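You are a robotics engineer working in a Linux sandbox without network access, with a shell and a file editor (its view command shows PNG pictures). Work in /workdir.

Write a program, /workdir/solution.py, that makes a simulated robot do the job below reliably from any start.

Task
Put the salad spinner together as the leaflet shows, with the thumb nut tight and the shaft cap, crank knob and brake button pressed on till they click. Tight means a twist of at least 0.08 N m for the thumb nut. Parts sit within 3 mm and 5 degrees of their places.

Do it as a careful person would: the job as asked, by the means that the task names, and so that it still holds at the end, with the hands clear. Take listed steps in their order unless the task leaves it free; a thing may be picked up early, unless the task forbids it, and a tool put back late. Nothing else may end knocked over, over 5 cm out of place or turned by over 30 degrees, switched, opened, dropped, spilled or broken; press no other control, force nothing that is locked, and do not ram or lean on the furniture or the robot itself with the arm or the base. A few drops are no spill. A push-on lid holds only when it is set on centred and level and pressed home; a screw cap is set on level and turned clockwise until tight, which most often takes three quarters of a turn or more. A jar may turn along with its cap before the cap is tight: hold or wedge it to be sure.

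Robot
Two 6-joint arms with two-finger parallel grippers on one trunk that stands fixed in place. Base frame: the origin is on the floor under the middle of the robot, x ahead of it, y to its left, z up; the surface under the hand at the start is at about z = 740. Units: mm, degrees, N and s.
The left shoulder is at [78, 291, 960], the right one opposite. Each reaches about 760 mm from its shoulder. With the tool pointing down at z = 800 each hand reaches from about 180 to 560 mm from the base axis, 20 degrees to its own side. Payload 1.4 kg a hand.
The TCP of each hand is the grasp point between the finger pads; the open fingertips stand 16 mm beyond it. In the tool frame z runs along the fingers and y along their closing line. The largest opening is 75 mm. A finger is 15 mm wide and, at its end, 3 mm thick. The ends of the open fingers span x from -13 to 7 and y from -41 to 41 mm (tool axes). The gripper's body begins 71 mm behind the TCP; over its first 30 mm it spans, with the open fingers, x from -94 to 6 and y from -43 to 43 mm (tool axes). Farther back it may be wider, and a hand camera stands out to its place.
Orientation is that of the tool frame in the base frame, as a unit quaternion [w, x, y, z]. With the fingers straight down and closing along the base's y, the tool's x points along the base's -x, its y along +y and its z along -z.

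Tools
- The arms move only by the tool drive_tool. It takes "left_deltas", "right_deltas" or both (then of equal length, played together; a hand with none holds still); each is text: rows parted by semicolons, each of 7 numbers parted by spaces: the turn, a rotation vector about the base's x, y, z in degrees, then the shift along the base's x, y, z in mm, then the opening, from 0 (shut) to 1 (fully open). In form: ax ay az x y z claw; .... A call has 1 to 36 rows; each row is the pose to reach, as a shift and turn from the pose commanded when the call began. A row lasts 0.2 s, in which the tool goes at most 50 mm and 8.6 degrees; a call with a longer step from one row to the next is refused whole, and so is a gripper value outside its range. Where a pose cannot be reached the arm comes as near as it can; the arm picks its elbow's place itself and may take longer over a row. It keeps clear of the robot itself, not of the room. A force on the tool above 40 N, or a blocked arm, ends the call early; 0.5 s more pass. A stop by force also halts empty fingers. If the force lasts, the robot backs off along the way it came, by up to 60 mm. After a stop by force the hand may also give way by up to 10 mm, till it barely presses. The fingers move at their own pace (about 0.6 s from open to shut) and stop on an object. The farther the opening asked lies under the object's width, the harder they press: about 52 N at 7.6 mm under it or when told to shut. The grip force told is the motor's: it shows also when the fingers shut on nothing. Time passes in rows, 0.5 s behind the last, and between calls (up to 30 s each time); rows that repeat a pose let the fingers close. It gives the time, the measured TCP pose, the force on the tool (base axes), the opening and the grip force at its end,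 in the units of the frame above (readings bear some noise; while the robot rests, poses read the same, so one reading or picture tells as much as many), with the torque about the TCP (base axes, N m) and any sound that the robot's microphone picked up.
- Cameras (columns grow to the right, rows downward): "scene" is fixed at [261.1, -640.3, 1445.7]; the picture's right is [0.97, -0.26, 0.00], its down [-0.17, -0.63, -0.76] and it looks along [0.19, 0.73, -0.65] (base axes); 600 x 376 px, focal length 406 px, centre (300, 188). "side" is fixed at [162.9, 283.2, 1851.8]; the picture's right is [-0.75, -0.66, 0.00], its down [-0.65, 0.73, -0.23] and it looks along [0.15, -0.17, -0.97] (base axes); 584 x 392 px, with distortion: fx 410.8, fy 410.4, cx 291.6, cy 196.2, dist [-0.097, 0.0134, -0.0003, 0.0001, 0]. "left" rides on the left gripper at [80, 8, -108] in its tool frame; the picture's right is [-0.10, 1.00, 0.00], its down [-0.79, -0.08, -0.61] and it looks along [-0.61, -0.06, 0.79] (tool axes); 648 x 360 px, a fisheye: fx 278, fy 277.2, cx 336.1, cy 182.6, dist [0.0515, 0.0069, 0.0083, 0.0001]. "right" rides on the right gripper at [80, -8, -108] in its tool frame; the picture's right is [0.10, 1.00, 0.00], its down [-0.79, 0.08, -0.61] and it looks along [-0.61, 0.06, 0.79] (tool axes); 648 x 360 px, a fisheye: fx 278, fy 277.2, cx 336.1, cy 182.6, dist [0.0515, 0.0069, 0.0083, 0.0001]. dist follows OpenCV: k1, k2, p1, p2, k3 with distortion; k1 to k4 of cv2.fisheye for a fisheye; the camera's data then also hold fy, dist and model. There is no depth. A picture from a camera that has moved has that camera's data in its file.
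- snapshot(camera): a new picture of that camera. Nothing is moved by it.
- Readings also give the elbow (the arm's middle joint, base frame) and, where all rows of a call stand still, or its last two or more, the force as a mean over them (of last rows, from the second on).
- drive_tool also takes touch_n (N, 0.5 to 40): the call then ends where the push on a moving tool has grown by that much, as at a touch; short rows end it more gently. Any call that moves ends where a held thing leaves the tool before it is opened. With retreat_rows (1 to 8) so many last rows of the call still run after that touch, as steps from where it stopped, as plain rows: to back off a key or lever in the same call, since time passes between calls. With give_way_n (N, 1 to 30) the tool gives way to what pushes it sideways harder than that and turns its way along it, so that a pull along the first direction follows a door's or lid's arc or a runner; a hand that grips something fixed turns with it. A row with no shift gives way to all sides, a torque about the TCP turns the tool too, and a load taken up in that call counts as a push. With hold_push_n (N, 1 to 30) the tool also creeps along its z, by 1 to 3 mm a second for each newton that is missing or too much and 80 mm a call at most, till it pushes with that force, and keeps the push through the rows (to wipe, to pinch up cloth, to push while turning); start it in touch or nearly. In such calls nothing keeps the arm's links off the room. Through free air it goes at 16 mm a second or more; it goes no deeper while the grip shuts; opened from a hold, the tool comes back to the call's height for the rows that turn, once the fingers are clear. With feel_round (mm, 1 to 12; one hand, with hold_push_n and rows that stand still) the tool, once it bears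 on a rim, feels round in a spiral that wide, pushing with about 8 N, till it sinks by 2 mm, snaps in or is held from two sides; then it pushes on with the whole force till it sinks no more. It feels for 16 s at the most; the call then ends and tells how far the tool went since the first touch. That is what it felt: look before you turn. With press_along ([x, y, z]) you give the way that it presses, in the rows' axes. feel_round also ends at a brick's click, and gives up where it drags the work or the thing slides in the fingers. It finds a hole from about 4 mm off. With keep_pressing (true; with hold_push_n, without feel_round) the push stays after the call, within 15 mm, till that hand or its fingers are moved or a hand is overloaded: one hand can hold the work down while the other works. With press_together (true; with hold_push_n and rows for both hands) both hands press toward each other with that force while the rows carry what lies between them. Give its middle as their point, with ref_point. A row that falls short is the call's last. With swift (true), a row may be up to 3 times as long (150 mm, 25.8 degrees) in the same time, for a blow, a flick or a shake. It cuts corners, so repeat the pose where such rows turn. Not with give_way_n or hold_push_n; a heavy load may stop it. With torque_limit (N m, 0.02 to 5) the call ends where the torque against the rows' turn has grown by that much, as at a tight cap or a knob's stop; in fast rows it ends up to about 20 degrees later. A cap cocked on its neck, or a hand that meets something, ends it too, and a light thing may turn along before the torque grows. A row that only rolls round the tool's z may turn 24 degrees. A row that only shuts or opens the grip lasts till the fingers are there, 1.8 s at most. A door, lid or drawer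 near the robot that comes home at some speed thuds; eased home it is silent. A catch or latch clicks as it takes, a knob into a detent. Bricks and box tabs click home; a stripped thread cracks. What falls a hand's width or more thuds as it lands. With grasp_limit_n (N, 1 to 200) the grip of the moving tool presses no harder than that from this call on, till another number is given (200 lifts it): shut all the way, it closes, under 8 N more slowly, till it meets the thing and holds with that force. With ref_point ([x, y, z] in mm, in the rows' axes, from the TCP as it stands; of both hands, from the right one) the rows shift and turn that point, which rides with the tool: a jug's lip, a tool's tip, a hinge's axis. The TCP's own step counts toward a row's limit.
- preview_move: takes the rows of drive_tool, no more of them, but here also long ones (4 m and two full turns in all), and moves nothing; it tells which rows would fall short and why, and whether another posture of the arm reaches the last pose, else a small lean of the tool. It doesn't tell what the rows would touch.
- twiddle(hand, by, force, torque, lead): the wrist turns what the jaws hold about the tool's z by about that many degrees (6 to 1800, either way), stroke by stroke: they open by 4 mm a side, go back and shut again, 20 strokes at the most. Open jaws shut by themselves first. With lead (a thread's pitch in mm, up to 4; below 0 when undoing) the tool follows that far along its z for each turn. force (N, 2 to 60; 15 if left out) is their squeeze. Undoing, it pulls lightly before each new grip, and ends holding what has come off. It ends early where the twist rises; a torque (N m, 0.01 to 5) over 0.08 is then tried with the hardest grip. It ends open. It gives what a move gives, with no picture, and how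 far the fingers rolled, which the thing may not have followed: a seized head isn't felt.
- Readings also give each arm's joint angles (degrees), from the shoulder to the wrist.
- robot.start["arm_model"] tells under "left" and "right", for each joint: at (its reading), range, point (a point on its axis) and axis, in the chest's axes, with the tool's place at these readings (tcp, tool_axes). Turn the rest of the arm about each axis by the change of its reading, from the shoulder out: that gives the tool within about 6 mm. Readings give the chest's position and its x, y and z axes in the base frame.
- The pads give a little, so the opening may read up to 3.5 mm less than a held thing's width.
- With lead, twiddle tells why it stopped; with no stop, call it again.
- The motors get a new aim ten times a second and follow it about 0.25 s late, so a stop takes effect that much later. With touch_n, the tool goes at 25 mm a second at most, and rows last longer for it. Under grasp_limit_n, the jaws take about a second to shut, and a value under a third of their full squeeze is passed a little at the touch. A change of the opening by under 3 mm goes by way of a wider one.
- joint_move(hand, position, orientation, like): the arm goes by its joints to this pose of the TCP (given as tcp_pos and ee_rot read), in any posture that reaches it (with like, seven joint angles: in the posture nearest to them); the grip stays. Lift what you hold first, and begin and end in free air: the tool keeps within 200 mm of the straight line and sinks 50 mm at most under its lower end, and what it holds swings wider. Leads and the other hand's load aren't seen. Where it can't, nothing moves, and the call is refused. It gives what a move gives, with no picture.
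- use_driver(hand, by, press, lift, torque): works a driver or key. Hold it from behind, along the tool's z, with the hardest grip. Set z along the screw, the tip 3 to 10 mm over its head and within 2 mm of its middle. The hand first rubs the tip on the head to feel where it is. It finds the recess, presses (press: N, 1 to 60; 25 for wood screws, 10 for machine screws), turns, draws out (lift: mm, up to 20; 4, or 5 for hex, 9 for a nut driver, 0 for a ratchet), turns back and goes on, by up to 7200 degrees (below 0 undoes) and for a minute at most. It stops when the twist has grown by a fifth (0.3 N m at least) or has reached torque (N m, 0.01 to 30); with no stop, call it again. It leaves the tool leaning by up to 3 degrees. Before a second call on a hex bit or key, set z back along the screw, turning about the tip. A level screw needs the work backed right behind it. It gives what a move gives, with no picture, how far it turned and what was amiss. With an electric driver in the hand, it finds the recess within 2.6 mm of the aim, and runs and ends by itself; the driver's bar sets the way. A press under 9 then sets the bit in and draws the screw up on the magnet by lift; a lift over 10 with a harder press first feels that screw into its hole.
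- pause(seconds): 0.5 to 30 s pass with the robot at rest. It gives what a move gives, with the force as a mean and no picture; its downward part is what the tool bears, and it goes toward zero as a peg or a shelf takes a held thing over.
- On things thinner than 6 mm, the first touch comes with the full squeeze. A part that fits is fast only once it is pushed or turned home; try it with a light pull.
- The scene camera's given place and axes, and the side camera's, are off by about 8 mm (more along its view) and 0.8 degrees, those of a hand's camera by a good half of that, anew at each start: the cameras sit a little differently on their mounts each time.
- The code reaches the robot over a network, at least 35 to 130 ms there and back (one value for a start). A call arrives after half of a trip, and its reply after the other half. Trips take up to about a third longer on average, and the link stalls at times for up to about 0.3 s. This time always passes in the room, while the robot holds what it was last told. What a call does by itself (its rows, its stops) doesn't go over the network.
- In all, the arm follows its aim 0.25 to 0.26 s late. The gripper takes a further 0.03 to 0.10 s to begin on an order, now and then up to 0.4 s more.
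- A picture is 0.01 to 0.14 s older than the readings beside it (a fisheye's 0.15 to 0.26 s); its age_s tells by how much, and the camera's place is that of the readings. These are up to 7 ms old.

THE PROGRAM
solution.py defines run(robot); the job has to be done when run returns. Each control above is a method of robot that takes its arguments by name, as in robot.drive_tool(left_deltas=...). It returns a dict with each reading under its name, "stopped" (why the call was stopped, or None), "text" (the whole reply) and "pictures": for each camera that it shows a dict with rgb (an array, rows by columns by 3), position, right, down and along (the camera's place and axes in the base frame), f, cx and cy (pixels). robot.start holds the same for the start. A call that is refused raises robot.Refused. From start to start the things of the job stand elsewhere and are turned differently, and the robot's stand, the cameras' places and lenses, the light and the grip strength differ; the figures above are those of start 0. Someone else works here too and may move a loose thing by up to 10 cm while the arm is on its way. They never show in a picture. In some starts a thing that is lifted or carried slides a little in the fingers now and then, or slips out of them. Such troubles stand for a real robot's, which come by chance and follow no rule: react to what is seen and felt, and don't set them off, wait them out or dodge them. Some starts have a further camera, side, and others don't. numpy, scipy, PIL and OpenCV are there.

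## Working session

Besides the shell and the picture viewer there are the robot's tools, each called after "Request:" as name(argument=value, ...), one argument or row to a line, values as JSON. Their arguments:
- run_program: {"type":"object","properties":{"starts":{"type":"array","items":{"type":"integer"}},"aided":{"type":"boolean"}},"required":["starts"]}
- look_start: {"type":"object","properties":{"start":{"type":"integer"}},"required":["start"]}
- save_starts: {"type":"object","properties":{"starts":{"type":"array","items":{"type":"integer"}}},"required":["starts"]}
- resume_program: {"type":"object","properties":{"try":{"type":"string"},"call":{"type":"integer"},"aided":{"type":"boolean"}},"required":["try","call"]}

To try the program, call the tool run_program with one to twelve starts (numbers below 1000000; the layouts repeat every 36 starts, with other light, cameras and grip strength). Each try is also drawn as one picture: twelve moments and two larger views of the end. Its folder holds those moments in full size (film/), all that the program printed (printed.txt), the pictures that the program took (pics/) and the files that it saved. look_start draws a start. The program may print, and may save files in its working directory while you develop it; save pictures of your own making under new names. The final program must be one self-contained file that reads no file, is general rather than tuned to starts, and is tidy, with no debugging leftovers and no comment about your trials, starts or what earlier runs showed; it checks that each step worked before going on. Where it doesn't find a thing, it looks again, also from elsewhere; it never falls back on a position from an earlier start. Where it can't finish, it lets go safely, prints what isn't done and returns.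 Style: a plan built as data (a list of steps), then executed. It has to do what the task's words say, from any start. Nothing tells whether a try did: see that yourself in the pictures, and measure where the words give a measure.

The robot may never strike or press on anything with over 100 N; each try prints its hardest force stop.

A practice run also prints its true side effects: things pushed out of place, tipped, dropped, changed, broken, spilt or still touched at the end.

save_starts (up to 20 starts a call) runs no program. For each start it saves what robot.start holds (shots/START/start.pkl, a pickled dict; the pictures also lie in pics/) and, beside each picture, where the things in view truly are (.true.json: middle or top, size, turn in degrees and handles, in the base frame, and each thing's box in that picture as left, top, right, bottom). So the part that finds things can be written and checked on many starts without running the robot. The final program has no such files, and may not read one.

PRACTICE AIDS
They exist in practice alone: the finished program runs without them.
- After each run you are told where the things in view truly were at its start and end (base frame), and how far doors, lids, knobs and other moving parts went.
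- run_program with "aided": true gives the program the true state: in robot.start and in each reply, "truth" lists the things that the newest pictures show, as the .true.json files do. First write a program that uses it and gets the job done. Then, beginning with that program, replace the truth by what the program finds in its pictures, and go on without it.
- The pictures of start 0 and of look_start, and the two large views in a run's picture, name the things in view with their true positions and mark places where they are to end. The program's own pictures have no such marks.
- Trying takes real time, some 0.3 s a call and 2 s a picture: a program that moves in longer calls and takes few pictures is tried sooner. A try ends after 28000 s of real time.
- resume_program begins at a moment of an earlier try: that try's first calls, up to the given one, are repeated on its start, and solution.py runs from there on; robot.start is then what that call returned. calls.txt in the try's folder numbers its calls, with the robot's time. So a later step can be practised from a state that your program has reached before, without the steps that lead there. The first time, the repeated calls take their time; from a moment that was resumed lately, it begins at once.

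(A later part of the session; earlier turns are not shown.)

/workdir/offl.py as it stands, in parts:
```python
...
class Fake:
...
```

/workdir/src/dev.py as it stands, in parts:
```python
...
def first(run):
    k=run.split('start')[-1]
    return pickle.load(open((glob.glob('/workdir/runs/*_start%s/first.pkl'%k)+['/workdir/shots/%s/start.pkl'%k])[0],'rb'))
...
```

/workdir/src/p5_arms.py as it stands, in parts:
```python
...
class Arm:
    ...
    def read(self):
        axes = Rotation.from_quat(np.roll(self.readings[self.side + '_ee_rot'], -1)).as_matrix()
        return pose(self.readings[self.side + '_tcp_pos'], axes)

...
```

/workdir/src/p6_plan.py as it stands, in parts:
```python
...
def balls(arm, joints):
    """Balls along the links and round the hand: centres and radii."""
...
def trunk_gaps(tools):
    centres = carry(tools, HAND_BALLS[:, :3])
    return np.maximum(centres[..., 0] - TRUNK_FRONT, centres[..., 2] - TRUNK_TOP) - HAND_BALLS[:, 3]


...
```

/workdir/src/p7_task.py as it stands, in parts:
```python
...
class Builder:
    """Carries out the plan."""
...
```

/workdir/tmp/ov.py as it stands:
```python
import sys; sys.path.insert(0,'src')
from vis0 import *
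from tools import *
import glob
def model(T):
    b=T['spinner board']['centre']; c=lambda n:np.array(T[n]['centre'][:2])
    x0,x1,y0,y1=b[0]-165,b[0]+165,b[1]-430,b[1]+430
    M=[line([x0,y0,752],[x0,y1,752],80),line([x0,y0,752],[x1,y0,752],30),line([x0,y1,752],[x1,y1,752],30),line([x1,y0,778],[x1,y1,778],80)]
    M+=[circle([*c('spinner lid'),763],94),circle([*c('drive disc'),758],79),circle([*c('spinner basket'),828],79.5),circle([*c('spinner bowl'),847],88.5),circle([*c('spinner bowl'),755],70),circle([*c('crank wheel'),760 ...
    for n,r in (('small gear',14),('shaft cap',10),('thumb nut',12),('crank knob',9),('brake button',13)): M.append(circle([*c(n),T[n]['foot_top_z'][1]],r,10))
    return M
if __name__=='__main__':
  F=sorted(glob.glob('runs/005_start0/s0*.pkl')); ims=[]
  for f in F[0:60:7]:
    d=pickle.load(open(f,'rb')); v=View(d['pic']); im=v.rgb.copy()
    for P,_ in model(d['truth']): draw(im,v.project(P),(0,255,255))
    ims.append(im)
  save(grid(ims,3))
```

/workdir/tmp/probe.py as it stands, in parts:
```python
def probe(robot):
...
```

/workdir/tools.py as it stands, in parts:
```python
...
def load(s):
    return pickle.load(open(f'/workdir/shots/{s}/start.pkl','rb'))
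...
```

```bash
cd /workdir && sed -n 300,600p src/p7*.py
```

```text
        seat = pose(carry(host, step.seat), between(axes[:, 2], host[:3, 2]) @ axes)
        if step.finish == 'mesh' and self.world.root(step.part) in SIDES:
            gear, pitch = self.world.frame('gear'), SHAPES['wheel'].period
            line = heading(seat[:3, 3] - gear[:3, 3])
            phase = (line - heading(gear[:3, 0])) / SHAPES['gear'].period
            seat = seat @ pose(axes=about(Z, wrapped(line + 180 - (.5 - phase) * pitch - heading(seat[:3, 0]), pitch)))
        return seat

    def above_seat(self, step):
        return (self.frame(step.part) - self.seat(step))[2, 3]

    def jostled(self):
        """Allows for what a touch may have done to the things built so far."""
        for name, spread in (('bowl', [1, 1, 0, 0, 0, 0]), ('lid', [.2, .2, .1, .1, .1, 2]),
                             ('gear', [0, 0, 0, 0, 0, 5]), ('wheel', [0, 0, 0, 0, 0, 2])):
            if name in self.world.bodies and self.world.root(name) == 'bowl':
                self.world.belief.loosen(name, spread)

    def see_in_hand(self, step, pictures):
        """Finds the held part and its host in pictures."""
        world, name = self.world, step.part
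        self.update(pictures, [name])
        if 'bowl' in self.unsure:
            raise Trouble('the bowl is not where it was')
        world.belief.loosen(name, [.4, .4, .4, .7, .7, min(SHAPES[name].period, 2)])
        fit = world.fit(pictures, [name])
        if fit.share(name) < .47:
            body, spin = world.bodies[name], min(SHAPES[name].period, 5)
            options = [(spun(body.rest, TIP, about(Y, swing)) @ pose(axes=about(Z, twist)),
                        [3, 3, 3, *[5 if swing else 2] * 2, spin], .08 * bool(swing))
                       for swing, twist in product((0, -12, 12, -25, 25), (-12, 0, 12) if name == 'gear' else (0,))]
            fit = world.choose(name, pictures, options, body.carrier)[0]
        if fit.share(name) < .3:
            raise Trouble(f'the {name} does not sit in the hand as it should')
        world.accept(fit)

    def line_up(self, arm, step, eyes):
        """Brings the held part right over its seat; returns the tool's pose there."""
        tolerance = 1. if step.finish == 'set' else .55
        for again in range(5):
            self.see_in_hand(step, [self.picture(eye) for eye in eyes])
            target = shifted(self.seat(step), Z * step.hover) @ inverse(self.world.bodies[step.part].rest)
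            miss = norm((self.frame(step.part) - self.seat(step))[:2, 3])
            skew = norm(turn_of(target[:3, :3] @ arm.tool[:3, :3].T))
            if again and miss < tolerance and skew < 1.5:
                break
            if skew > 25:
                raise Trouble(f'the {step.part} has turned in the hand')
            arm.settle(target, tolerance)
            if again and miss < 2 and skew < 3:
                break
            eyes = eyes if miss > 8 or skew > 5 else eyes[:1]
        return target

    def sink(self, arm, step, hover):
        """Lowers the part until it bears, feeling for the way in where it stands on something."""
        free, arm.clicked = step.hover - step.entry - 2, False
        arm.glide(shifted(hover, -Z * free), -free)
        self.jostled()
        arm.press(3, rows=8 + round(step.entry / 3))
        if self.above_seat(step) > step.entry - 2.5:
            arm.press(8, rows=4, feel_round=4)
            arm.press(3, rows=6)
        for sweep in {'key': (35, -70, 70, -70), 'mesh': (6, -12, 12, -12)}.get(step.finish, ()):
            if self.above_seat(step) > 3:
                arm.press(3, path=arm.swing(self.frame(step.part)[:3, 3], sweep))
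        down = -5 < self.above_seat(step) < (step.entry - 2 if step.finish in ('click', 'screw') else 3)
        down = down and (step.finish != 'click' or self.click(arm))
        arm.relax()
        if not down:
            arm.rise(step.hover - self.above_seat(step))
        return down

    def click(self, arm):
        """Presses ever harder until the part has clicked, easing off each time so as not to jerk it loose."""
        for force in CLICK_FORCES:
            arm.press(force, rows=10)
            arm.press(3, rows=6)
            if arm.clicked:
                break
        return arm.clicked

    def mount(self, arm, step, goal):
        self.travel(arm, shifted(goal, Z * step.hover) @ inverse(self.world.bodies[step.part].rest))
        point = np.r_[goal[:2, 3], max(goal[2, 3] + step.hover, BOARD_TOP + 100)]
        distance = 260 if step.part in LARGE else 200
        eyes = self.watch(arm, point, distance)
        if not any(self.sink(arm, step, self.line_up(arm, step, eyes)) for _ in range(3)):
            raise Trouble(f'the {step.part} does not go on')
        for _ in range(3):
            arm.set_fingers(arm.held_width + RELEASE_ROOM)
            if step.finish != 'click' or arm.clicked:
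                break
            arm.set_fingers(0)
            self.click(arm)
        self.let_go(arm, 45)
        if step.finish == 'click' and not arm.clicked:
            raise Trouble(f'the {step.part} does not stay on')
        if not self.check(step, [self.picture(eye) for eye in eyes], 1):
            first = self.glance(goal[:3, 3], distance)
            if not self.check(step, [first, self.glance(goal[:3, 3], distance, [first])], 3):
                raise Trouble(f'the {step.part} is not on its seat')

    def check(self, step, pictures, doubt):
        """Tells whether pictures show a part on its seat; if so, it counts with its host from then on."""
        world, name = self.world, step.part
        self.update(pictures, [name])
        if 'bowl' in self.unsure:
            self.locate('bowl')
            pictures = self.close_ups
        seat, lifts = inverse(world.frame(step.host)) @ self.seat(step), (0, THREAD_CAUGHT, step.entry)
        twists = np.arange(3) * SHAPES[name].period / 3 if name in TOOTHED else (0,)
        options = [(seat @ pose(Z * lift, about(Z, wrapped(twist, SHAPES[name].period or 1))),
                    [*[1.6 * doubt] * 5, min(SHAPES[name].period, 5)], 0) for lift, twist in product(lifts, twists)]
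        fit = world.choose(name, pictures, options, step.host, reach=4 * doubt)[0]
        world.accept(fit)
        off = inverse(seat) @ world.bodies[name].rest
        highest = THREAD_CAUGHT + 1.8 if step.finish == 'screw' else 2.2
        seated = fit.share(name) > .3 and norm(off[:2, 3]) < 2.5 and off[2, 3] < highest and tilt_of(off[:3, 2]) < 4
        if seated:
            world.put(name, seat @ pose(off[:3, 3] * Z * (step.finish == 'screw'), about(Z, heading(off[:3, 0]))),
                      [.5, .5, .5, .3, .3, min(SHAPES[name].period, 2)], step.host)
        else:
            world.put(name, world.frame(name), [2, 2, 2, 3, 3, min(SHAPES[name].period, 6)])
        if seated or (doubt > 1 and fit.share(name) > .45):
            self.unsure.discard(name)
        return seated

    def stroke(self, arm, sweep, grip, push, torque):
        """Takes the nut, turns it along a sweep and lets go. Returns the turn, and whether the nut held against it."""
        world = self.world
        nut, lid = world.frame('nut')[:3, 3], world.frame('lid')
        arm.circle(shifted(sweep, nut), 0)
        arm.set_fingers(0, grasp_limit_n=grip)
        if abs(arm.width - TURNING.width) > 4:
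            arm.set_fingers(TURNING.width + TURN_ROOM)
            raise Trouble('the fingers missed the nut')
        start = arm.tool
        stopped = arm.press(push, path=arm.swing(nut, -STROKE_STEP * (len(sweep) - 1)), torque_limit=torque)['stopped']
        change = arm.tool @ inverse(start)
        turned = (45 - heading(change[:3, 0])) % 360 - 45
        arm.set_fingers(TURNING.width + TURN_ROOM)
        world.bodies['lid'].rest = world.bodies['lid'].rest @ pose(axes=about(Z, wrapped(
            heading(carry(change, nut) - lid[:3, 3]) - heading(nut - lid[:3, 3]))))
        self.jostled()
        return turned, bool(stopped)

    def tighten(self, step):
        """Screws the nut down stroke by stroke, until it has reached its seat and twice held against the twist."""
        world, name = self.world, step.part
        seat, nut = self.seat(step), world.frame(name)[:3, 3]
        _, sweep, arm = min(((*Room(arm, without=[name]).strokes(seat, TURNING), arm) for arm in self.arms),
                            key=lambda option: option[0])
        if sweep is None:
            raise Trouble('there is no room to turn the nut')
        door = arm.chain.margin(arm.joints_for(shifted(sweep, nut + 30 * Z))).argmax()
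        self.travel(arm, shifted(sweep[door], nut + 24 * Z), TURNING.width + TURN_ROOM)
        self.update([self.picture(arm)])
        if 'bowl' in self.unsure:
            raise Trouble('the bowl is not where it was')
        nut = world.frame(name)[:3, 3]
        arm.settle(shifted(sweep[door], nut + 24 * Z), 1)
        arm.glide(shifted(sweep[door], nut), -24)
        holds, total = 0, 0
        try:
            while holds < 2:
                lid, nut = world.frame('lid'), world.frame(name)[:3, 3]
                if 'bowl' in self.unsure or total > 12 * 360:
                    raise Trouble('the nut does not go down')
                turned, stopped = self.stroke(arm, sweep, *TWISTS[holds])
                total += max(turned, 30)
                drop = min(turned / 360 * THREAD_PITCH, max(self.above_seat(step), 0))
                world.bodies[name].rest = shifted(world.bodies[name].rest, -Z * drop)
                world.belief.loosen(name, [0, 0, .15, 0, 0, 0])
                fit = self.update([self.picture(arm)])
                dragged = wrapped(heading(lid[:3, 0]) - heading(world.frame('lid')[:3, 0]))
                self.note(turned, stopped, dragged, fit)
                holds = holds + 1 if (stopped or dragged > 4) and self.above_seat(step) < 1.3 else 0
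        finally:
            arm.circle(shifted(sweep, nut if 'bowl' in self.unsure else world.frame(name)[:3, 3]), door)
            arm.rise(45)
        pictures = [self.picture(arm)]
        self.update(pictures)
        self.tell_ends('wheel', pictures)

    def note(self, *values):
        pass

    def recover(self):
        """Frees the hands after a mishap."""
        for arm in self.arms:
            arm.aim = None
            if arm.held and arm.width < arm.held_width - 5:
                name, below = arm.held, self.frame(arm.held)[:3, 3]
                arm.held, arm.opening = None, FULL_OPENING
                self.world.put(name, pose(np.r_[below[:2], self.world.ground(below, True)]), [8, 8, 1, 1, 1, 0])
                self.unsure.add(name)
                arm.rise(30)
            elif arm.held:
                planner, frame = Planner([arm], arm.held, []), self.frame(arm.held)
                grasp, site = inverse(self.world.bodies[arm.held].rest), self.tried[-1].site
                pitch = np.degrees(np.arctan2(-grasp[2, 0], -grasp[2, 2]))
                holds = [(planner.rooms[0], site, np.zeros(1), grasp[None], np.array([pitch]))]
                move = cheapest(planner.set_down(holds, spot) for _, spot in planner.free_spots(frame, 5))
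                self.set_down(arm, move.goal if move else shifted(self.taken_from, Z))

    def carry_out(self, step):
        self.tried, trouble = [], None
        for _ in range(ATTEMPTS):
            try:
                if trouble:
                    self.recover()
                if step.part not in self.world.bodies or self.world.bodies[step.part].carrier != step.host:
                    for name in ('bowl', step.part):
                        if name in self.unsure:
                            self.locate(name)
                    move, last = self.choose_move(step)
                    self.take(step.part, move)
                    if not last:
                        self.set_down(move.arm, move.goal)
                        self.tried, trouble = [], None
                        continue
                    self.mount(move.arm, step, move.goal)
                if step.finish == 'screw':
                    self.tighten(step)
                return
            except Trouble as latest:
                trouble = latest
                print(f'{step.part}: {trouble}')
        raise trouble or Trouble(f'the {step.part} could not be brought to its seat')


def run(robot):
    builder, done = Builder(robot), 0
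    try:
        builder.get_bearings()
        for step in PLAN:
            builder.carry_out(step)
            done += 1
        print('The salad spinner is put together.')
    except Trouble as trouble:
        print(f'Stopped, because {trouble}. Not done:', ', '.join(step.part for step in PLAN[done:]))
    for tidy in (builder.recover, *(lambda arm=arm: builder.park(arm) for arm in builder.arms)):
        try:
            tidy()
        except Trouble as trouble:
            print(f'While clearing the hands: {trouble}')
```

```bash
cd /workdir && cat src/dev.py offl.py ed.py lg.sh ov.py; ls; nproc
```

```text
# ================================================================ development harness (not part of the final program)
import pickle, time, os, traceback, functools, glob
np.set_printoptions(precision=1, suppress=True, linewidth=220)
FULL={'bowl':'spinner bowl','basket':'spinner basket','disc':'drive disc','lid':'spinner lid','wheel':'crank wheel','gear':'small gear','cap':'shaft cap','nut':'thumb nut','knob':'crank knob','button':'brake button','board':'spinner board'}
class D:
    log=None; n=0; truth={}; B=None; t0=time.time(); pics=0; calls=[]; sim=0; cpu=0
def L(*a):
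    print('[%d %ds]'%(D.n,time.time()-D.t0),*[('%.2f'%x if isinstance(x,(float,np.floating)) else x) for x in a],file=D.log,flush=True)
def tr(n):
    t=D.truth.get(FULL[n]); return '' if t is None else 'T%s y%d t%d'%([int(x) for x in t['centre']],t['yaw'],t['tilt'])
def est(n):
    T=D.B.frame(n); return '%s E%s y%.0f t%.1f %s'%(n,carry(T,Z*SHAPES[n].height/2),heading(T[:3,0]),tilt_of(T[:3,2]),tr(n))
class Proxy:
    def __init__(s,r): s.r=r; s.start=r.start; s.Refused=r.Refused
    def __getattr__(s,name):
        def f(**kw):
            D.n+=1
            if time.time()-D.t0>MAXREAL: raise SystemError('time is up')
            try: r=getattr(s.r,name)(**kw)
            except s.r.Refused as e: L('REFUSED',name,e); raise
            for t in r.get('truth',[]): D.truth[t['name']]=t
            ex=[l for l in r['text'].split('\n') if not l.startswith(('time','left_','right_','chest','left joints','right joints','taken'))]
            if ex: L('  reply',ex)
            D.calls.append((D.n,name,kw,{k:v for k,v in r.items() if k not in('pictures','text')}))
            return r
        return f
def wrap(cls,name,after=None,before=None):
    f=getattr(cls,name)
    @functools.wraps(f)
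    def g(self,*a,**k):
        if before: before(self,*a,**k)
        r=f(self,*a,**k)
        if after: after(self,r,*a,**k)
        return r
    setattr(cls,name,g)
def draw(W,pictures,belief,tag):
    for p in pictures:
        S=W.sight(p,belief); k=2; im=(255*(cv2.resize(p.rgb,None,fx=k,fy=k,interpolation=cv2.INTER_CUBIC).clip(0,255)/255)**.8).astype(np.uint8)
        for n in list(W.bodies)+[(p.side,1),(p.side,-1)]:
            P,uv,nm,c=S.outline(n)
            if not len(P): continue
            off,w=p.edges(uv,nm,c,1.5)
            for (u,v),o,ww in zip(uv,off,w): cv2.circle(im,(int(((u+.5)*k-.5)*16),int(((v+.5)*k-.5)*16)),14,(0,255,255) if ww>.15 and abs(o)<.8 else (255,0,255),-1,cv2.LINE_AA,4)
        cv2.imwrite('o%04d_%s.jpg'%(p.n,p.side),im[...,::-1],[1,88])
def state(B):
    W=B.world
    return dict(mean=W.belief.mean.copy(),cov=W.belief.cov.copy(),at=dict(W.belief.at),bodies={n:(b.carrier,b.rest.copy()) for n,b in W.bodies.items()},count=W.count,gains=W.gains,
      stances={h:(s.read,s.width,s.stray) for h,s in W.stances.items()},unsure=set(B.unsure),parked=[a.side for a in B.parked],truth=dict(D.truth),n=D.n,
      readings={k:v for k,v in B.arms[0].readings.items() if k!='pictures'},arms=[{k:v for k,v in a.__dict__.items() if k not in('robot','world','chain','readings')} for a in B.arms])
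def restore(B,s):
    W=B.world; W.belief.mean,W.belief.cov,W.belief.at=s['mean'],s['cov'],s['at']; W.bodies={n:Body(*b) for n,b in s['bodies'].items()}; W.count=s['count']; W.gains=s['gains']
    B.arms[0].readings.update(s['readings'])
    for a,d in zip(B.arms,s['arms']): a.__dict__.update(d)
    W.stances={h:Stance(h,B.arms[SIDES.index(h)].chain,*v) for h,v in s['stances'].items()}; B.unsure=s['unsure']; B.parked={a for a in B.arms if a.side in s['parked']}; D.truth=s['truth']; D.n=s['n']
def first(run):
    k=run.split('start')[-1]
    return pickle.load(open((glob.glob('/workdir/runs/*_start%s/first.pkl'%k)+['/workdir/shots/%s/start.pkl'%k])[0],'rb'))
def checkpoint(B,tag):
    pickle.dump(state(B),open('state_%s.pkl'%tag,'wb')); L('== checkpoint',tag,'call',D.n)
def on_picture(B,p,arm,data=None):
    p.n=D.n; D.pics+=1; raw=data or arm.readings['pictures'][arm.side]
    pickle.dump(dict(pic=raw,side=arm.side,state=state(B)),open('p%04d_%s.pkl'%(D.n,arm.side),'wb'))
def shares(f): return ' '.join('%s:%.2f/%d'%(n if isinstance(n,str) else 'f',f.share(n),e) for n,e in f.expected.items() if e>6)
def install():
    wrap(Builder,'picture',on_picture)
    wrap(Builder,'update',lambda B,f,P,*a,**k:(L('  update',[p.side[0] for p in P],shares(f)),draw(B.world,P,None,'')))
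    wrap(World,'calibrate',lambda W,f,P:(L('calibrated',shares(f)),draw(W,P,None,'')))
    wrap(World,'choose',lambda W,r,n,P,*a,**k:(L('  choose',n,r[0].share(n),'lead',r[1]),len(P)<5 and draw(W,P,r[0].belief,'')))
    wrap(World,'search',lambda W,r,n,P,*a,**k:L('  search',n,len(P),[(round(float(s),2),f.round()) for s,f in r[:2]]) if len(P)>3 or r[0][0]<.6 else None)
    wrap(World,'turn_over',lambda W,r,n:L('  turned over',n))
    wrap(Builder,'get_bearings',lambda B,r:[L('  ',est(n)) for n in B.world.bodies])
    wrap(Builder,'carry_out',None,lambda B,s:checkpoint(B,s.part))
    wrap(Builder,'tighten',None,lambda B,s:(checkpoint(B,'tighten'),setattr(D,'step',s)))
    wrap(Builder,'locate',lambda B,r,n:L('located',est(n)))
    def mv(B,r,step):
        m,last=r; T=m.goal@m.grasp; P=B.world.frame(step.part)@m.grasp
        L('move',step.part,m.arm.side,'last' if last else 'relay','cost',m.cost,'site',m.site.point,'pick',m.arm.joints_for(P).round(),'pitch %.0f'%tilt_of(-P[:3,2]),'goal',m.goal[:3,3].round(),m.arm.joints_for(T).round(),'pitch %.0f tilt %.0f yaw %.0f'%(tilt_of(-T[:3,2]),tilt_of(m.goal[:3,2]),heading(m.goal[:3,0])))
    wrap(Builder,'choose_move',mv)
    wrap(Builder,'take',lambda B,r,n,m:L('took',est(n),'w',m.arm.width))
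    wrap(Builder,'see_in_hand',lambda B,r,s,P:(L('  in hand',est(s.part),'miss',(B.frame(s.part)-B.seat(s))[:3,3],'|',est(s.host)),draw(B.world,P,None,'')))
    wrap(Builder,'check',lambda B,r,s,P,d:L('checked',r,est(s.part)))
    wrap(Builder,'sink',None,lambda B,a,s,h:setattr(D,'step',s))
    wrap(Arm,'settle',lambda a,r,t,tol:L('  settled',(a.tool-t)[:3,3],'trim',np.array2string(a.trim,precision=2)))
    wrap(Arm,'set_fingers',lambda a,r,o,**k:L('  fingers',o,a.width,'tool',a.tool[:3,3]) if k and a.held is None and not getattr(D,'quiet',0) else None)
    def pr(a,r,force,rows=10,path=None,**k):
        if not getattr(D,'quiet',0): L('  press',force,k,'turn' if path is not None else '','off',(D.B.frame(D.step.part)-D.B.seat(D.step))[:3,3],'F',r[a.side+'_contact_force'],'w',a.width,tr(D.step.part))
    wrap(Arm,'press',pr)
    Builder.note=lambda B,t,s,d,f:checkpoint(B,'stroke%d'%D.n) or L('  stroke',t,s,'dragged',d,'above',B.above_seat(PLAN_NUT),'share',f.share('nut'),est('nut'),est('lid'),'T',[B.arms[0].readings[h+'_torque'][2] for h in SIDES])
    wrap(Builder,'watch',lambda B,r,a,*x:L('  watch',len(r),B.other(a).tool[:3,3],B.other(a).joints.round()))
    wrap(Room,'strokes',lambda R,r,*a:L('  strokes',R.arm.side,r[0],r[1] is not None and ((len(r[1])-1)*6,'pitch %.0f'%tilt_of(-r[1][0,:3,2]))))
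    init=Trouble.__init__
    def trouble(s,*a):
        init(s,*a); L('TROUBLE',*a); D.troubles+=1
        if D.troubles>MAXT: raise RuntimeError('too many troubles')
    Trouble.__init__=trouble
final_run=run; PLAN_NUT=PLAN[6]
def run(robot):
    D.log=open('log.txt','w'); D.t0=time.time(); D.n=0; D.calls=[]; D.pics=0; D.troubles=0; D.truth={t['name']:t for t in robot.start.get('truth',[])}
    if not getattr(D,'installed',0): install(); D.installed=1
    P=Proxy(robot); init=Builder.__init__; plan=list(PLAN); bearings=Builder.get_bearings
    def start(B,r):
        D.B=B
        if RESUME:
            s=pickle.load(open('/workdir/runs/%s/state_%s.pkl'%RESUME,'rb')); P.start=first(RESUME[0]); init(B,P); restore(B,s)
        else: init(B,r); pickle.dump(r.start,open('first.pkl','wb'))
    Builder.__init__=start
    names=[s.part for s in PLAN]
    if UNTIL: del PLAN[names.index(UNTIL)+1:]
    if RESUME:
        Builder.get_bearings=lambda B:None; del PLAN[:names.index(RESUME[1] if RESUME[1] in names else 'nut')]
    PLAN[:]=[s for s in PLAN if s.part not in SKIP]
    try: (EXPERIMENT or final_run)(P)
    except Exception: traceback.print_exc(); traceback.print_exc(file=D.log)
    finally:
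        Builder.__init__=init; PLAN[:]=plan; Builder.get_bearings=bearings
        pickle.dump(D.calls,open('calls.pkl','wb')); L('END pics',D.pics,'cpu',time.process_time()); print('calls',D.n,'pics',D.pics,'real %ds'%(time.time()-D.t0))
MAXREAL=3300; SKIP=(); RESUME=None; UNTIL=None; MAXT=3; EXPERIMENT=None

def odd(robot):
    B=Builder(robot); B.get_bearings()
    def mount(arm,step,goal):
        B.see_in_hand(step,[B.picture(arm)]); L('ODD DONE',est(step.part))
        if step is not steps[-1]: B.recover()
    B.mount=mount
    parts=ONLY or [n for n in ('disc','lid')+SMALL if FULL[n] in D.truth and D.truth[FULL[n]]['tilt']>4 and not (n in('disc','nut') and D.truth[FULL[n]]['tilt']<100)]
    L('odd parts',parts)
    steps=[Step(n,'bowl',(0,0,100) if n in('disc','lid','gear','cap') else (-40,0,115),10,20,'set') for n in parts]
    for s in steps:
        try: B.carry_out(s)
        except Trouble as t: L('GAVE UP',t)
ONLY=()
# offline access to a run's pictures and states
import sys,pickle,glob,numpy as np
src=''.join(open(f).read() for f in sorted(glob.glob('/workdir/src/p*.py')))+open('/workdir/src/dev.py').read()
exec(compile(src,'sol','exec'))
D.log=sys.stdout
class Fake:
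    Refused=ValueError
def folder(run): return glob.glob('/workdir/runs/%s*'%run)[0]
def builder(s,run):
    r=Fake(); r.start=first(folder(run)); B=Builder(r); restore(B,s); D.B=B; return B
def at(run,tag): return builder(pickle.load(open(folder(run)+'/state_%s.pkl'%tag,'rb')),run)
def pic(run,n,B=None):
    d=pickle.load(open(glob.glob(folder(run)+'/p%04d_*.pkl'%n)[0],'rb')); B2=builder(d['state'],run)
    p=Picture(d['pic'],d['side'],dict(B2.world.stances),B2.arms[SIDES.index(d['side'])].mount,B2.world.gains[d['side']]); p.n=n
    return B2,p
def show(W,pics,belief=None,crop=None,k=2,dots=True):
    ims=[]
    for p in pics:
        S=W.sight(p,belief); im=(255*(cv2.resize(p.rgb,None,fx=k,fy=k,interpolation=cv2.INTER_CUBIC).clip(0,255)/255)**.8).astype(np.uint8)
        for n in (list(W.bodies)+[(p.side,1),(p.side,-1)])*dots:
            P,uv,nm,c=S.outline(n)
            if not len(P): continue
            off,w=p.edges(uv,nm,c,1.5)
            for (u,v),o,ww in zip(uv,off,w): cv2.circle(im,(int(((u+.5)*k-.5)*16),int(((v+.5)*k-.5)*16)),20,(0,255,255) if ww>.15 and abs(o)<.8 else (255,0,255),-1,cv2.LINE_AA,4)
        if crop is not None:
            u,v=(S.project(np.array(crop,float)[None])[0]*k).astype(int); im=cv2.getRectSubPix(im,(600,450),(float(u),float(v)))
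        ims.append(im)
    return ims
def sheet(ims,cols=3):
    while len(ims)%cols and len(ims)>cols: ims.append(0*ims[0])
    cv2.imwrite('/workdir/tmp/v.png',np.vstack([np.hstack(ims[i:i+cols]) for i in range(0,len(ims),cols)])[...,::-1])

def pics(run,*ns):
    B,p=pic(run,ns[-1]); P=[pic(run,n)[1] for n in ns[:-1]]+[p]
    return B,P
def sub(f,a,b):
    f='/workdir/src/'+f; import glob; f=glob.glob(f+'*')[0]
    s=open(f).read(); assert s.count(a)==1,(f,s.count(a),a); open(f,'w').write(s.replace(a,b))
def span(f,a,b,new):
    f='/workdir/src/'+f; import glob; f=glob.glob(f+'*')[0]
    s=open(f).read(); assert s.count(a)==1,(f,s.count(a),a); i=s.index(a); j=s.index(b,i+len(a)) if b else len(s); open(f,'w').write(s[:i]+new+s[j:])
#!/bin/bash
# ./lg.sh RUN [grep -v pattern]
f=$(ls -d /workdir/runs/$1* | head -1)/log.txt
grep -Ev "${2:-^$}" $f | sed -E 's/ f:[0-9.]+\/[0-9]+//g; s/  +/ /g; s/\[ /[/g; s/array//g' | cut -c1-${3:-230}
import sys,glob,cv2,numpy as np
run=sys.argv[1]; ims=[]
for a in sys.argv[2:]:
    crop=None
    if ':' in a: a,c=a.split(':'); crop=[int(x) for x in c.split(',')]
    for f in sorted(glob.glob('/workdir/runs/%s*/o%04d_*.jpg'%(run,int(a)))):
        im=cv2.imread(f)
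        if crop:
            x,y,w=crop; im=im[max(0,y-w*5//18):y+w*5//18,max(0,x-w//2):x+w//2]
        im=cv2.resize(im,(900,500),interpolation=cv2.INTER_AREA if im.shape[1]>900 else cv2.INTER_CUBIC); cv2.putText(im,f.split('/')[-1],(5,20),0,.6,(255,255,255),2); ims.append(im)
if len(ims)%2 and len(ims)>1: ims.append(0*ims[0])
cv2.imwrite('/workdir/tmp/v.png',np.vstack([np.hstack(ims[i:i+2]) for i in range(0,len(ims),2)]))
__pycache__
ed.py
lg.sh
mk.sh
offl.py
ov.py
pics
runs
shots
solution.py
src
start0
tmp
tools.py
2
```

```bash
cd /workdir && cat tmp/probe.py; ls runs; for r in 028_start28 028_start3 028_start4; do echo == $r; ./lg.sh $r "update|settled|search" 200 | tail -n 45; done
```

```text
def probe(robot):
    B=Builder(robot); rng=np.random.default_rng(0); out=[]
    def rows(a,tools):
        o=a.read; r=np.c_[turn_of(tools[:,:3,:3]@o[:3,:3].T),tools[:,:3,3]-o[:3,3],np.ones(len(tools))]
        return ';'.join(' '.join('%.2f'%v for v in x) for x in r)
    def test(a,lo,hi,count,tag):
        k=0
        while k<count:
            p=rng.uniform(lo,hi); T=pose(p,tool_axes(a.outward(p)+rng.uniform(-90,90),rng.uniform(-15,48))); q=a.chain.joints(T)
            if a.chain.margin(q)<3: continue
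            k+=1
            try: t=robot.preview_move(**{a.side+'_deltas':rows(a,T[None])})['text']
            except robot.Refused as e: t='REF '+str(e)
            out.append((tag,a.side,q,T,B.other(a).joints,t))
    l,r=B.arms
    B.park(r); test(l,(150,-150,770),(360,560,1000),330,'body')
    B.travel(r,stand('right',480,-60,880,20,20),alone=False); test(l,(300,-40,850),(600,320,1020),170,'arm')
    B.travel(r,stand('right',430,-100,880,80,10),alone=False); test(l,(300,-40,850),(600,320,1020),130,'arm')
    pickle.dump(out,open('probe.pkl','wb')); print(out[0][-1])
EXPERIMENT=probe
002_start1
004_start0
005_start0
005_start1
005_start18
006_start0
007_start0
008_start0
009_start0
010_start0
011_start0
012_start0
013_start0
014_start0
015_start0
016_start0
017_start0
018_start0
019_start0
020_start38
020_start39
020_start40
020_start46
020_start47
020_start56
020_start64
020_start68
021_start0
022_start0
023_start0
024_start0
025_start0
026_start0
027_start28
028_start28
028_start3
028_start4
== 028_start28
[24 98s] calibrated board:0.88/635 lid:0.83/1537 disc:0.79/710 basket:0.73/1101 bowl:0.81/1220
[24 100s] choose wheel 0.73 lead 0.73
[24 101s] choose gear 0.74 lead 0.74
[24 102s] choose cap 0.88 lead 0.88
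[24 103s] choose nut 0.59 lead 0.59
[24 105s] choose knob 0.81 lead 0.81
[24 106s] choose button 0.79 lead 0.79
[24 106s] lid E[586.6 -334.4 772.6] y-10 t0.9 T[589, -339, 773] y-10 t0
[24 106s] disc E[422.9 428. 773.1] y0 t6.4 T[426, 421, 771] y-163 t7
[24 106s] basket E[604.6 222.8 789. ] y0 t0.4 T[607, 217, 790] y-90 t0
[24 106s] bowl E[589.8 17.4 798.8] y-0 t0.6 T[592, 12, 799] y-90 t0
[24 106s] board E[544.2 17. 765. ] y-0 t0.0 T[547, 12, 759] y-90 t0
[24 106s] wheel E[515.1 -119. 763.4] y6 t0.5 T[518, -124, 764] y-91 t0
[24 106s] gear E[435.9 82.8 758.6] y-7 t0.2 T[439, 77, 758] y83 t0
[24 106s] cap E[353.5 -122.3 749.8] y0 t0.2 T[357, -127, 748] y-55 t0
[24 106s] nut E[363.2 -185.4 756.6] y0 t0.3 T[365, -190, 752] y79 t88
[24 106s] knob E[417.8 -383.6 768.7] y0 t0.5 T[421, -388, 768] y100 t0
[24 106s] button E[339.4 69.4 751. ] y-0 t0.2 T[343, 64, 747] y64 t180
[24 106s] odd parts ['button']
[24 106s] == checkpoint button call 24
[28 123s] choose button 0.82 lead 0.31
[28 123s] turned over button
[28 123s] located button E[340.1 69.6 749.8] y0 t179.9 T[343, 64, 747] y64 t180
[28 124s] move button left relay cost 87.31 site (0, 0, 7.5) pick [57. 68. 67. 72. 116. -39.] pitch 38 goal [409. -43. 767.] [45. 39. 115. -22. 89. 3.] pitch 47 tilt 96 yaw 47
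[38 149s] fingers 0 24.60 tool [339.8 60. 760.2]
[39 151s] took button E[341.9 68.9 784.2] y0 t179.5 T[344, 62, 781] y64 t179 w 24.60
[49 181s] choose button 0.72 lead 0.32
[49 181s] located button E[408. -45.4 767.9] y142 t89.2 T[412, -53, 765] y45 t90
[49 181s] move button right last cost 5.26 site (0, 0, 7.5) pick [56. 59. 83. 48. 131. -78.] pitch 42 goal [551. 18. 867.] [32. 40. 82. 9. 85. -7.] pitch 46 tilt 1 yaw 37
[60 214s] fingers 0 24.90 tool [402.2 -37.9 775.9]
[61 216s] took button E[409. -46.1 808. ] y149 t89.1 T[412, -52, 804] y43 t90 w 24.90
[62 218s] choose button 0.45 lead 0.45
[62 218s] in hand button E[409.6 -46.6 804.9] y-48 t95.5 T[412, -52, 804] y43 t90 miss [-136.8 -69.3 -61. ] | bowl E[590.3 17.5 798.5] y-0 t0.8 T[592, 12, 799] y-90 t0
[62 219s] ODD DONE button E[409.6 -46.6 804.9] y-48 t95.5 T[412, -52, 804] y43 t90
[62 219s] END pics 19 cpu 18.85
== 028_start3
[54 188s] == checkpoint gear call 54
[65 221s] choose gear 0.64 lead 0.23
[65 221s] turned over gear
[65 221s] located gear E[273.7 112.5 755.4] y-80 t90.3 T[269, 115, 755] y100 t90
[65 221s] move gear left relay cost 81.87 site (0, 0, 7.5) pick [38. 24. 130. 22. 95. 44.] pitch 8 goal [329. 48. 768.] [42. 35. 107. 32. 91. 11.] pitch 8 tilt 90 yaw -117
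[71 239s] fingers 0 28.10 tool [270.4 113.9 765.2]
[72 242s] took gear E[275. 113.8 797.4] y-77 t91.1 T[270, 117, 796] y100 t91 w 28.10
[98 307s] TROUBLE the gear was not found
[104 319s] choose gear 0.52 lead 0.15
[104 319s] turned over gear
[104 319s] located gear E[324. 57.1 766.3] y64 t88.0 T[319, 61, 766] y62 t90
[104 319s] move gear right last cost 7.33 site (0, 0, 7.5) pick [74. 60. 79. 48. 133. -70.] pitch 41 goal [497. 8. 852.] [36. 32. 100. 1. 90. -1.] pitch 47 tilt 1 yaw 22
[114 350s] reply ["right hand out of reach, approached as far as the arm can: row 2 (row 2: the arm would meet the robot's body; short by 10.0 mm and 0.0 degrees)"]
[114 350s] TROUBLE the right arm did not get through
[114 350s] move gear right last cost 11.32 site (0, 0, 7.5) pick [75. 60. 79. 48. 133. -70.] pitch 42 goal [497. 8. 852.] [36. 32. 100. 1. 90. -1.] pitch 47 tilt 1 yaw 22
[121 362s] reply ["right hand out of reach, approached as far as the arm can: row 2 (row 2: the arm would meet the robot's body; short by 7.0 mm and 0.0 degrees)"]
[121 362s] TROUBLE the right arm did not get through
Traceback (most recent call last):
 File "solution.py", line 2123, in run
 try: (EXPERIMENT or final_run)(P)
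 ~~~~~~~~~~~~~~~~~~~~~~~~~^^^
 File "solution.py", line 2140, in odd
 try: B.carry_out(s)
 ~~~~~~~~~~~^^^
 File "solution.py", line 2043, in g
 r=f(self,*a,**k)
 File "solution.py", line 1980, in carry_out
 self.take(step.part, move)
 ~~~~~~~~~^^^^^^^^^^^^^^^^^
 File "solution.py", line 2043, in g
 r=f(self,*a,**k)
 File "solution.py", line 1728, in take
 arm.glide(target, -lift)
 ~~~~~~~~~^^^^^^^^^^^^^^^
 File "solution.py", line 1122, in glide
 self.follow(path)
 ~~~~~~~~~~~^^^^^^
 File "solution.py", line 1113, in follow
 raise Trouble(f'the {self.side} arm did not get through')
 ~~~~~~~^^^^^^^^^^^^^^^^^^^^^^^^^^^^^^^^^^^^^^^^^^^^
 File "solution.py", line 2105, in trouble
 if D.troubles>MAXT: raise RuntimeError('too many troubles')
 ^^^^^^^^^^^^^^^^^^^^^^^^^^^^^^^^^^^^^^^
RuntimeError: too many troubles
[121 362s] END pics 31 cpu 27.22
== 028_start4
[59 204s] located bowl E[491.6 7.2 798.8] y0 t0.7 T[492, 12, 799] y-90 t0
[68 230s] choose lid 0.87 lead 0.87
[68 230s] located lid E[469. -230.4 772.2] y-95 t0.3 T[470, -225, 773] y-94 t0
[68 230s] move lid right last cost 5.01 site (-45.9, 0.0, 20) pick [19. 33. 114. 5. 102. 25.] pitch 31 goal [492. 7. 851.] [43. 52. 53. 49. 107. 36.] pitch 30 tilt 1 yaw -83
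[75 249s] fingers 0 15.50 tool [469.2 -184.5 781. ]
[76 251s] took lid E[468.1 -231. 812.5] y-95 t0.9 T[467, -225, 813] y-94 t1 w 15.50
[77 253s] in hand lid E[468.1 -230.4 812.4] y-94 t1.2 T[467, -225, 813] y-94 t1 miss [-24.8 -237.8 -60.2] | bowl E[491.8 7.3 798.8] y0 t0.7 T[492, 12, 799] y-90 t0
[77 253s] ODD DONE lid E[468.1 -230.4 812.4] y-94 t1.2 T[467, -225, 813] y-94 t1
[82 263s] == checkpoint gear call 82
[92 292s] choose gear 0.81 lead 0.35
[92 292s] located gear E[274. 224.6 756.6] y173 t47.3 T[275, 228, 754] y-122 t48
[92 292s] move gear right last cost 5.16 site (0, 0, 7.5) pick [77. 71. 45. 52. 106. -82.] pitch 19 goal [492. 7. 851.] [35. 42. 74. 33. 88. 3.] pitch 30 tilt 1 yaw 52
[97 311s] reply ["right hand out of reach, approached as far as the arm can: row 11 (row 11: the arm would meet the robot's body; short by 14.0 mm and 0.0 degrees)"]
[97 311s] TROUBLE the right arm did not get through
[97 311s] move gear right last cost 9.16 site (0, 0, 7.5) pick [77. 71. 45. 52. 106. -82.] pitch 19 goal [492. 7. 851.] [35. 42. 74. 33. 88. 3.] pitch 30 tilt 1 yaw 52
[99 313s] reply ["right hand out of reach, approached as far as the arm can: row 1 (row 1: the arm would meet the robot's body; short by 15.0 mm and 0.0 degrees)"]
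[99 313s] TROUBLE the right arm did not get through
Traceback (most recent call last):
 File "solution.py", line 2123, in run
 try: (EXPERIMENT or final_run)(P)
 ~~~~~~~~~~~~~~~~~~~~~~~~~^^^
 File "solution.py", line 2140, in odd
 try: B.carry_out(s)
 ~~~~~~~~~~~^^^
 File "solution.py", line 2043, in g
 r=f(self,*a,**k)
 File "solution.py", line 1980, in carry_out
 self.take(step.part, move)
 ~~~~~~~~~^^^^^^^^^^^^^^^^^
 File "solution.py", line 2043, in g
 r=f(self,*a,**k)
 File "solution.py", line 1717, in take
 self.travel(arm, shifted(planned @ move.grasp, Z * lift), site.width + GRIP_ROOM)
 ~~~~~~~~~~~^^^^^^^^^^^^^^^^^^^^^^^^^^^^^^^^^^^^^^^^^^^^^^^^^^^^^^^^^^^^^^^^^^^^^^
 File "solution.py", line 1529, in travel
 arm.follow(path)
 ~~~~~~~~~~^^^^^^
 File "solution.py", line 1113, in follow
 raise Trouble(f'the {self.side} arm did not get through')
 ~~~~~~~^^^^^^^^^^^^^^^^^^^^^^^^^^^^^^^^^^^^^^^^^^^^
 File "solution.py", line 2105, in trouble
 if D.troubles>MAXT: raise RuntimeError('too many troubles')
 ^^^^^^^^^^^^^^^^^^^^^^^^^^^^^^^^^^^^^^^
RuntimeError: too many troubles
[99 313s] END pics 25 cpu 23.76
```

```bash
cd /workdir && cat > tmp/t_trunk.py <<'E'
exec(open('/workdir/offl.py').read())
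f=glob.glob('/workdir/runs/*/probe.pkl'); print(f)
out=pickle.load(open(f[0],'rb'))
r=Fake(); r.start=first('/workdir/shots/start0'); B=Builder(r)
l,rt=B.arms
print(l.chain.points)
rows=[]
for tag,side,q,T,oq,t in out:
    if tag!='body': continue
    c,rad=balls(l,q)
    hit="robot's body" in t
    g=np.maximum(c[:,0]-137,c[:,2]-960)-rad
    rows.append((hit,trunk_gaps(T).min(),g[3:8].min(),g[3:8].argmin(),q,c[3+g[3:8].argmin()]))
for r in sorted(rows,key=lambda r:r[2])[:70]:
    if r[1]>-5: print(r[0],'%.0f %.0f'%r[1:3],r[3],r[4].round(),r[5].round())
print('hits with hand gap>0'); 
for r in rows:
    if r[0] and r[1]>0: print(r)
for q in ([74,60,79,48,133,-70],[77,71,45,52,106,-82],[57,68,67,72,116,-39]):
    c,rad=balls(rt,np.array(q,float)); print(q); print(np.c_[c,np.maximum(c[:,0]-137,c[:,2]-960)-rad].round())
E
python3 tmp/t_trunk.py
```

```text
[]Traceback (most recent call last):
  File "/workdir/tmp/t_trunk.py", line 3, in <module>
    out=pickle.load(open(f[0],'rb'))
                         ~^^^
IndexError: list index out of range
```

```bash
cd /workdir && ls runs/024_start0 | head; find . -name "probe*" | head; cat > tmp/t_trunk.py <<'E'
exec(open('/workdir/offl.py').read())
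r=Fake(); r.start=first('/workdir/shots/start0'); B=Builder(r)
l,rt=B.arms
print(l.chain.points)
for q in ([74,60,79,48,133,-70],[77,71,45,52,106,-82],[57,68,67,72,116,-39],[56,59,83,48,131,-78]):
    c,rad=balls(rt,np.array(q,float)); print(q); print(np.c_[c,np.maximum(c[:,0]-137,c[:,2]-960)-rad].round())
E
python3 tmp/t_trunk.py
```

```text
calls.pkl
calls.txt
film
film.png
first.pkl
log.txt
pics
printed.txt
solution.py
./tmp/probe.pkl
./tmp/probe.py
[[  60.1  299.9  919.1]
 [  80.1  299.9  960. ]
 [  80.1  299.9 1224. ]
 [ 325.1  299.9 1284. ]
 [ 325.1  299.9 1210. ]
 [ 325.1  299.9 1210. ]]
[74, 60, 79, 48, 133, -70]
[[  97. -171. 1026.   21.]
 [ 113. -116. 1059.   54.]
 [ 129.  -61. 1092.   87.]
 [ 143.  -12. 1056.   51.]
 [ 157.   38. 1019.   14.]
 [ 171.   87.  983.  -11.]
 [ 185.  137.  946.    3.]
 [ 183.  128.  873.    1.]
 [ 289.   42.  789.  127.]
 [ 319.   93.  797.  157.]
 [ 244.   55.  800.   67.]
 [ 285.  124.  810.  108.]
 [ 225.  110.  825.   33.]
 [ 265.   77.  893.  113.]
 [ 291.   57.  925.  126.]]
[77, 71, 45, 52, 106, -82]
[[  93. -159. 1003.   -2.]
 [ 107.  -98. 1024.   19.]
 [ 121.  -37. 1046.   41.]
 [ 135.   23. 1033.   28.]
 [ 148.   83. 1019.   14.]
 [ 162.  143. 1006.    1.]
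 [ 176.  203.  992.   -6.]
 [ 180.  218.  920.   -2.]
 [ 256.  193.  781.   94.]
 [ 276.  247.  796.  114.]
 [ 217.  189.  810.   40.]
 [ 245.  261.  830.   68.]
 [ 200.  227.  858.    8.]
 [ 270.  191.  892.  118.]
 [ 310.  172.  904.  145.]]
[57, 68, 67, 72, 116, -39]
[[ 138. -181. 1009.    4.]
 [ 171. -129. 1034.   29.]
 [ 204.  -78. 1059.   54.]
 [ 234.  -33. 1026.   52.]
 [ 263.   12.  993.   81.]
 [ 292.   58.  961.  110.]
 [ 322.  103.  928.  140.]
 [ 303.   75.  862.  121.]
 [ 303.  -54.  767.  141.]
 [ 362.  -41.  768.  200.]
 [ 284.  -14.  784.  107.]
 [ 362.    4.  785.  185.]
 [ 313.   36.  809.  121.]
 [ 325.  -21.  871.  173.]
 [ 332.  -56.  900.  167.]]
[56, 59, 83, 48, 131, -78]
[[ 135. -190. 1028.   23.]
 [ 166. -143. 1062.   57.]
 [ 198.  -96. 1096.   91.]
 [ 226.  -55. 1057.   52.]
 [ 253.  -14. 1018.   71.]
 [ 281.   27.  979.   99.]
 [ 309.   68.  940.  127.]
 [ 301.   58.  867.  119.]
 [ 377.  -58.  785.  215.]
 [ 418.  -14.  783.  256.]
 [ 337.  -34.  798.  160.]
 [ 392.   25.  796.  215.]
 [ 333.   26.  818.  141.]
 [ 373.   -8.  885.  221.]
 [ 398.  -30.  916.  233.]]
```

```bash
cd /workdir && cat > tmp/t_trunk.py <<'E'
exec(open('/workdir/offl.py').read())
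out=pickle.load(open('tmp/probe.pkl','rb'))
r=Fake(); r.start=first('/workdir/shots/start0'); B=Builder(r)
l,rt=B.arms
rows=[]
for tag,side,q,T,oq,t in out:
    if tag!='body': continue
    c,rad=balls(l,q)
    hit="robot's body" in t
    g=np.maximum(c[:,0]-137,c[:,2]-960)-rad
    rows.append((hit,trunk_gaps(T).min(),g[3:8].min(),g[3:8].argmin(),q,c[3+g[3:8].argmin()],t))
for r in sorted(rows,key=lambda r:r[2])[:90]:
    if r[1]>-5: print(r[0],'%.0f %.0f'%r[1:3],r[3],r[4].round(),r[5].round(),r[6][-90:] if r[0] else '')
print('hits with hand gap>0'); 
for r in rows:
    if r[0] and r[1]>0: print(r)
E
python3 tmp/t_trunk.py | cut -c1-250
```

```text
Traceback (most recent call last):
  File "/workdir/tmp/t_trunk.py", line 6, in <module>
    for tag,side,q,T,oq,t in out:
        ^^^^^^^^^^^^^^^^^
ValueError: not enough values to unpack (expected 6, got 4)
```

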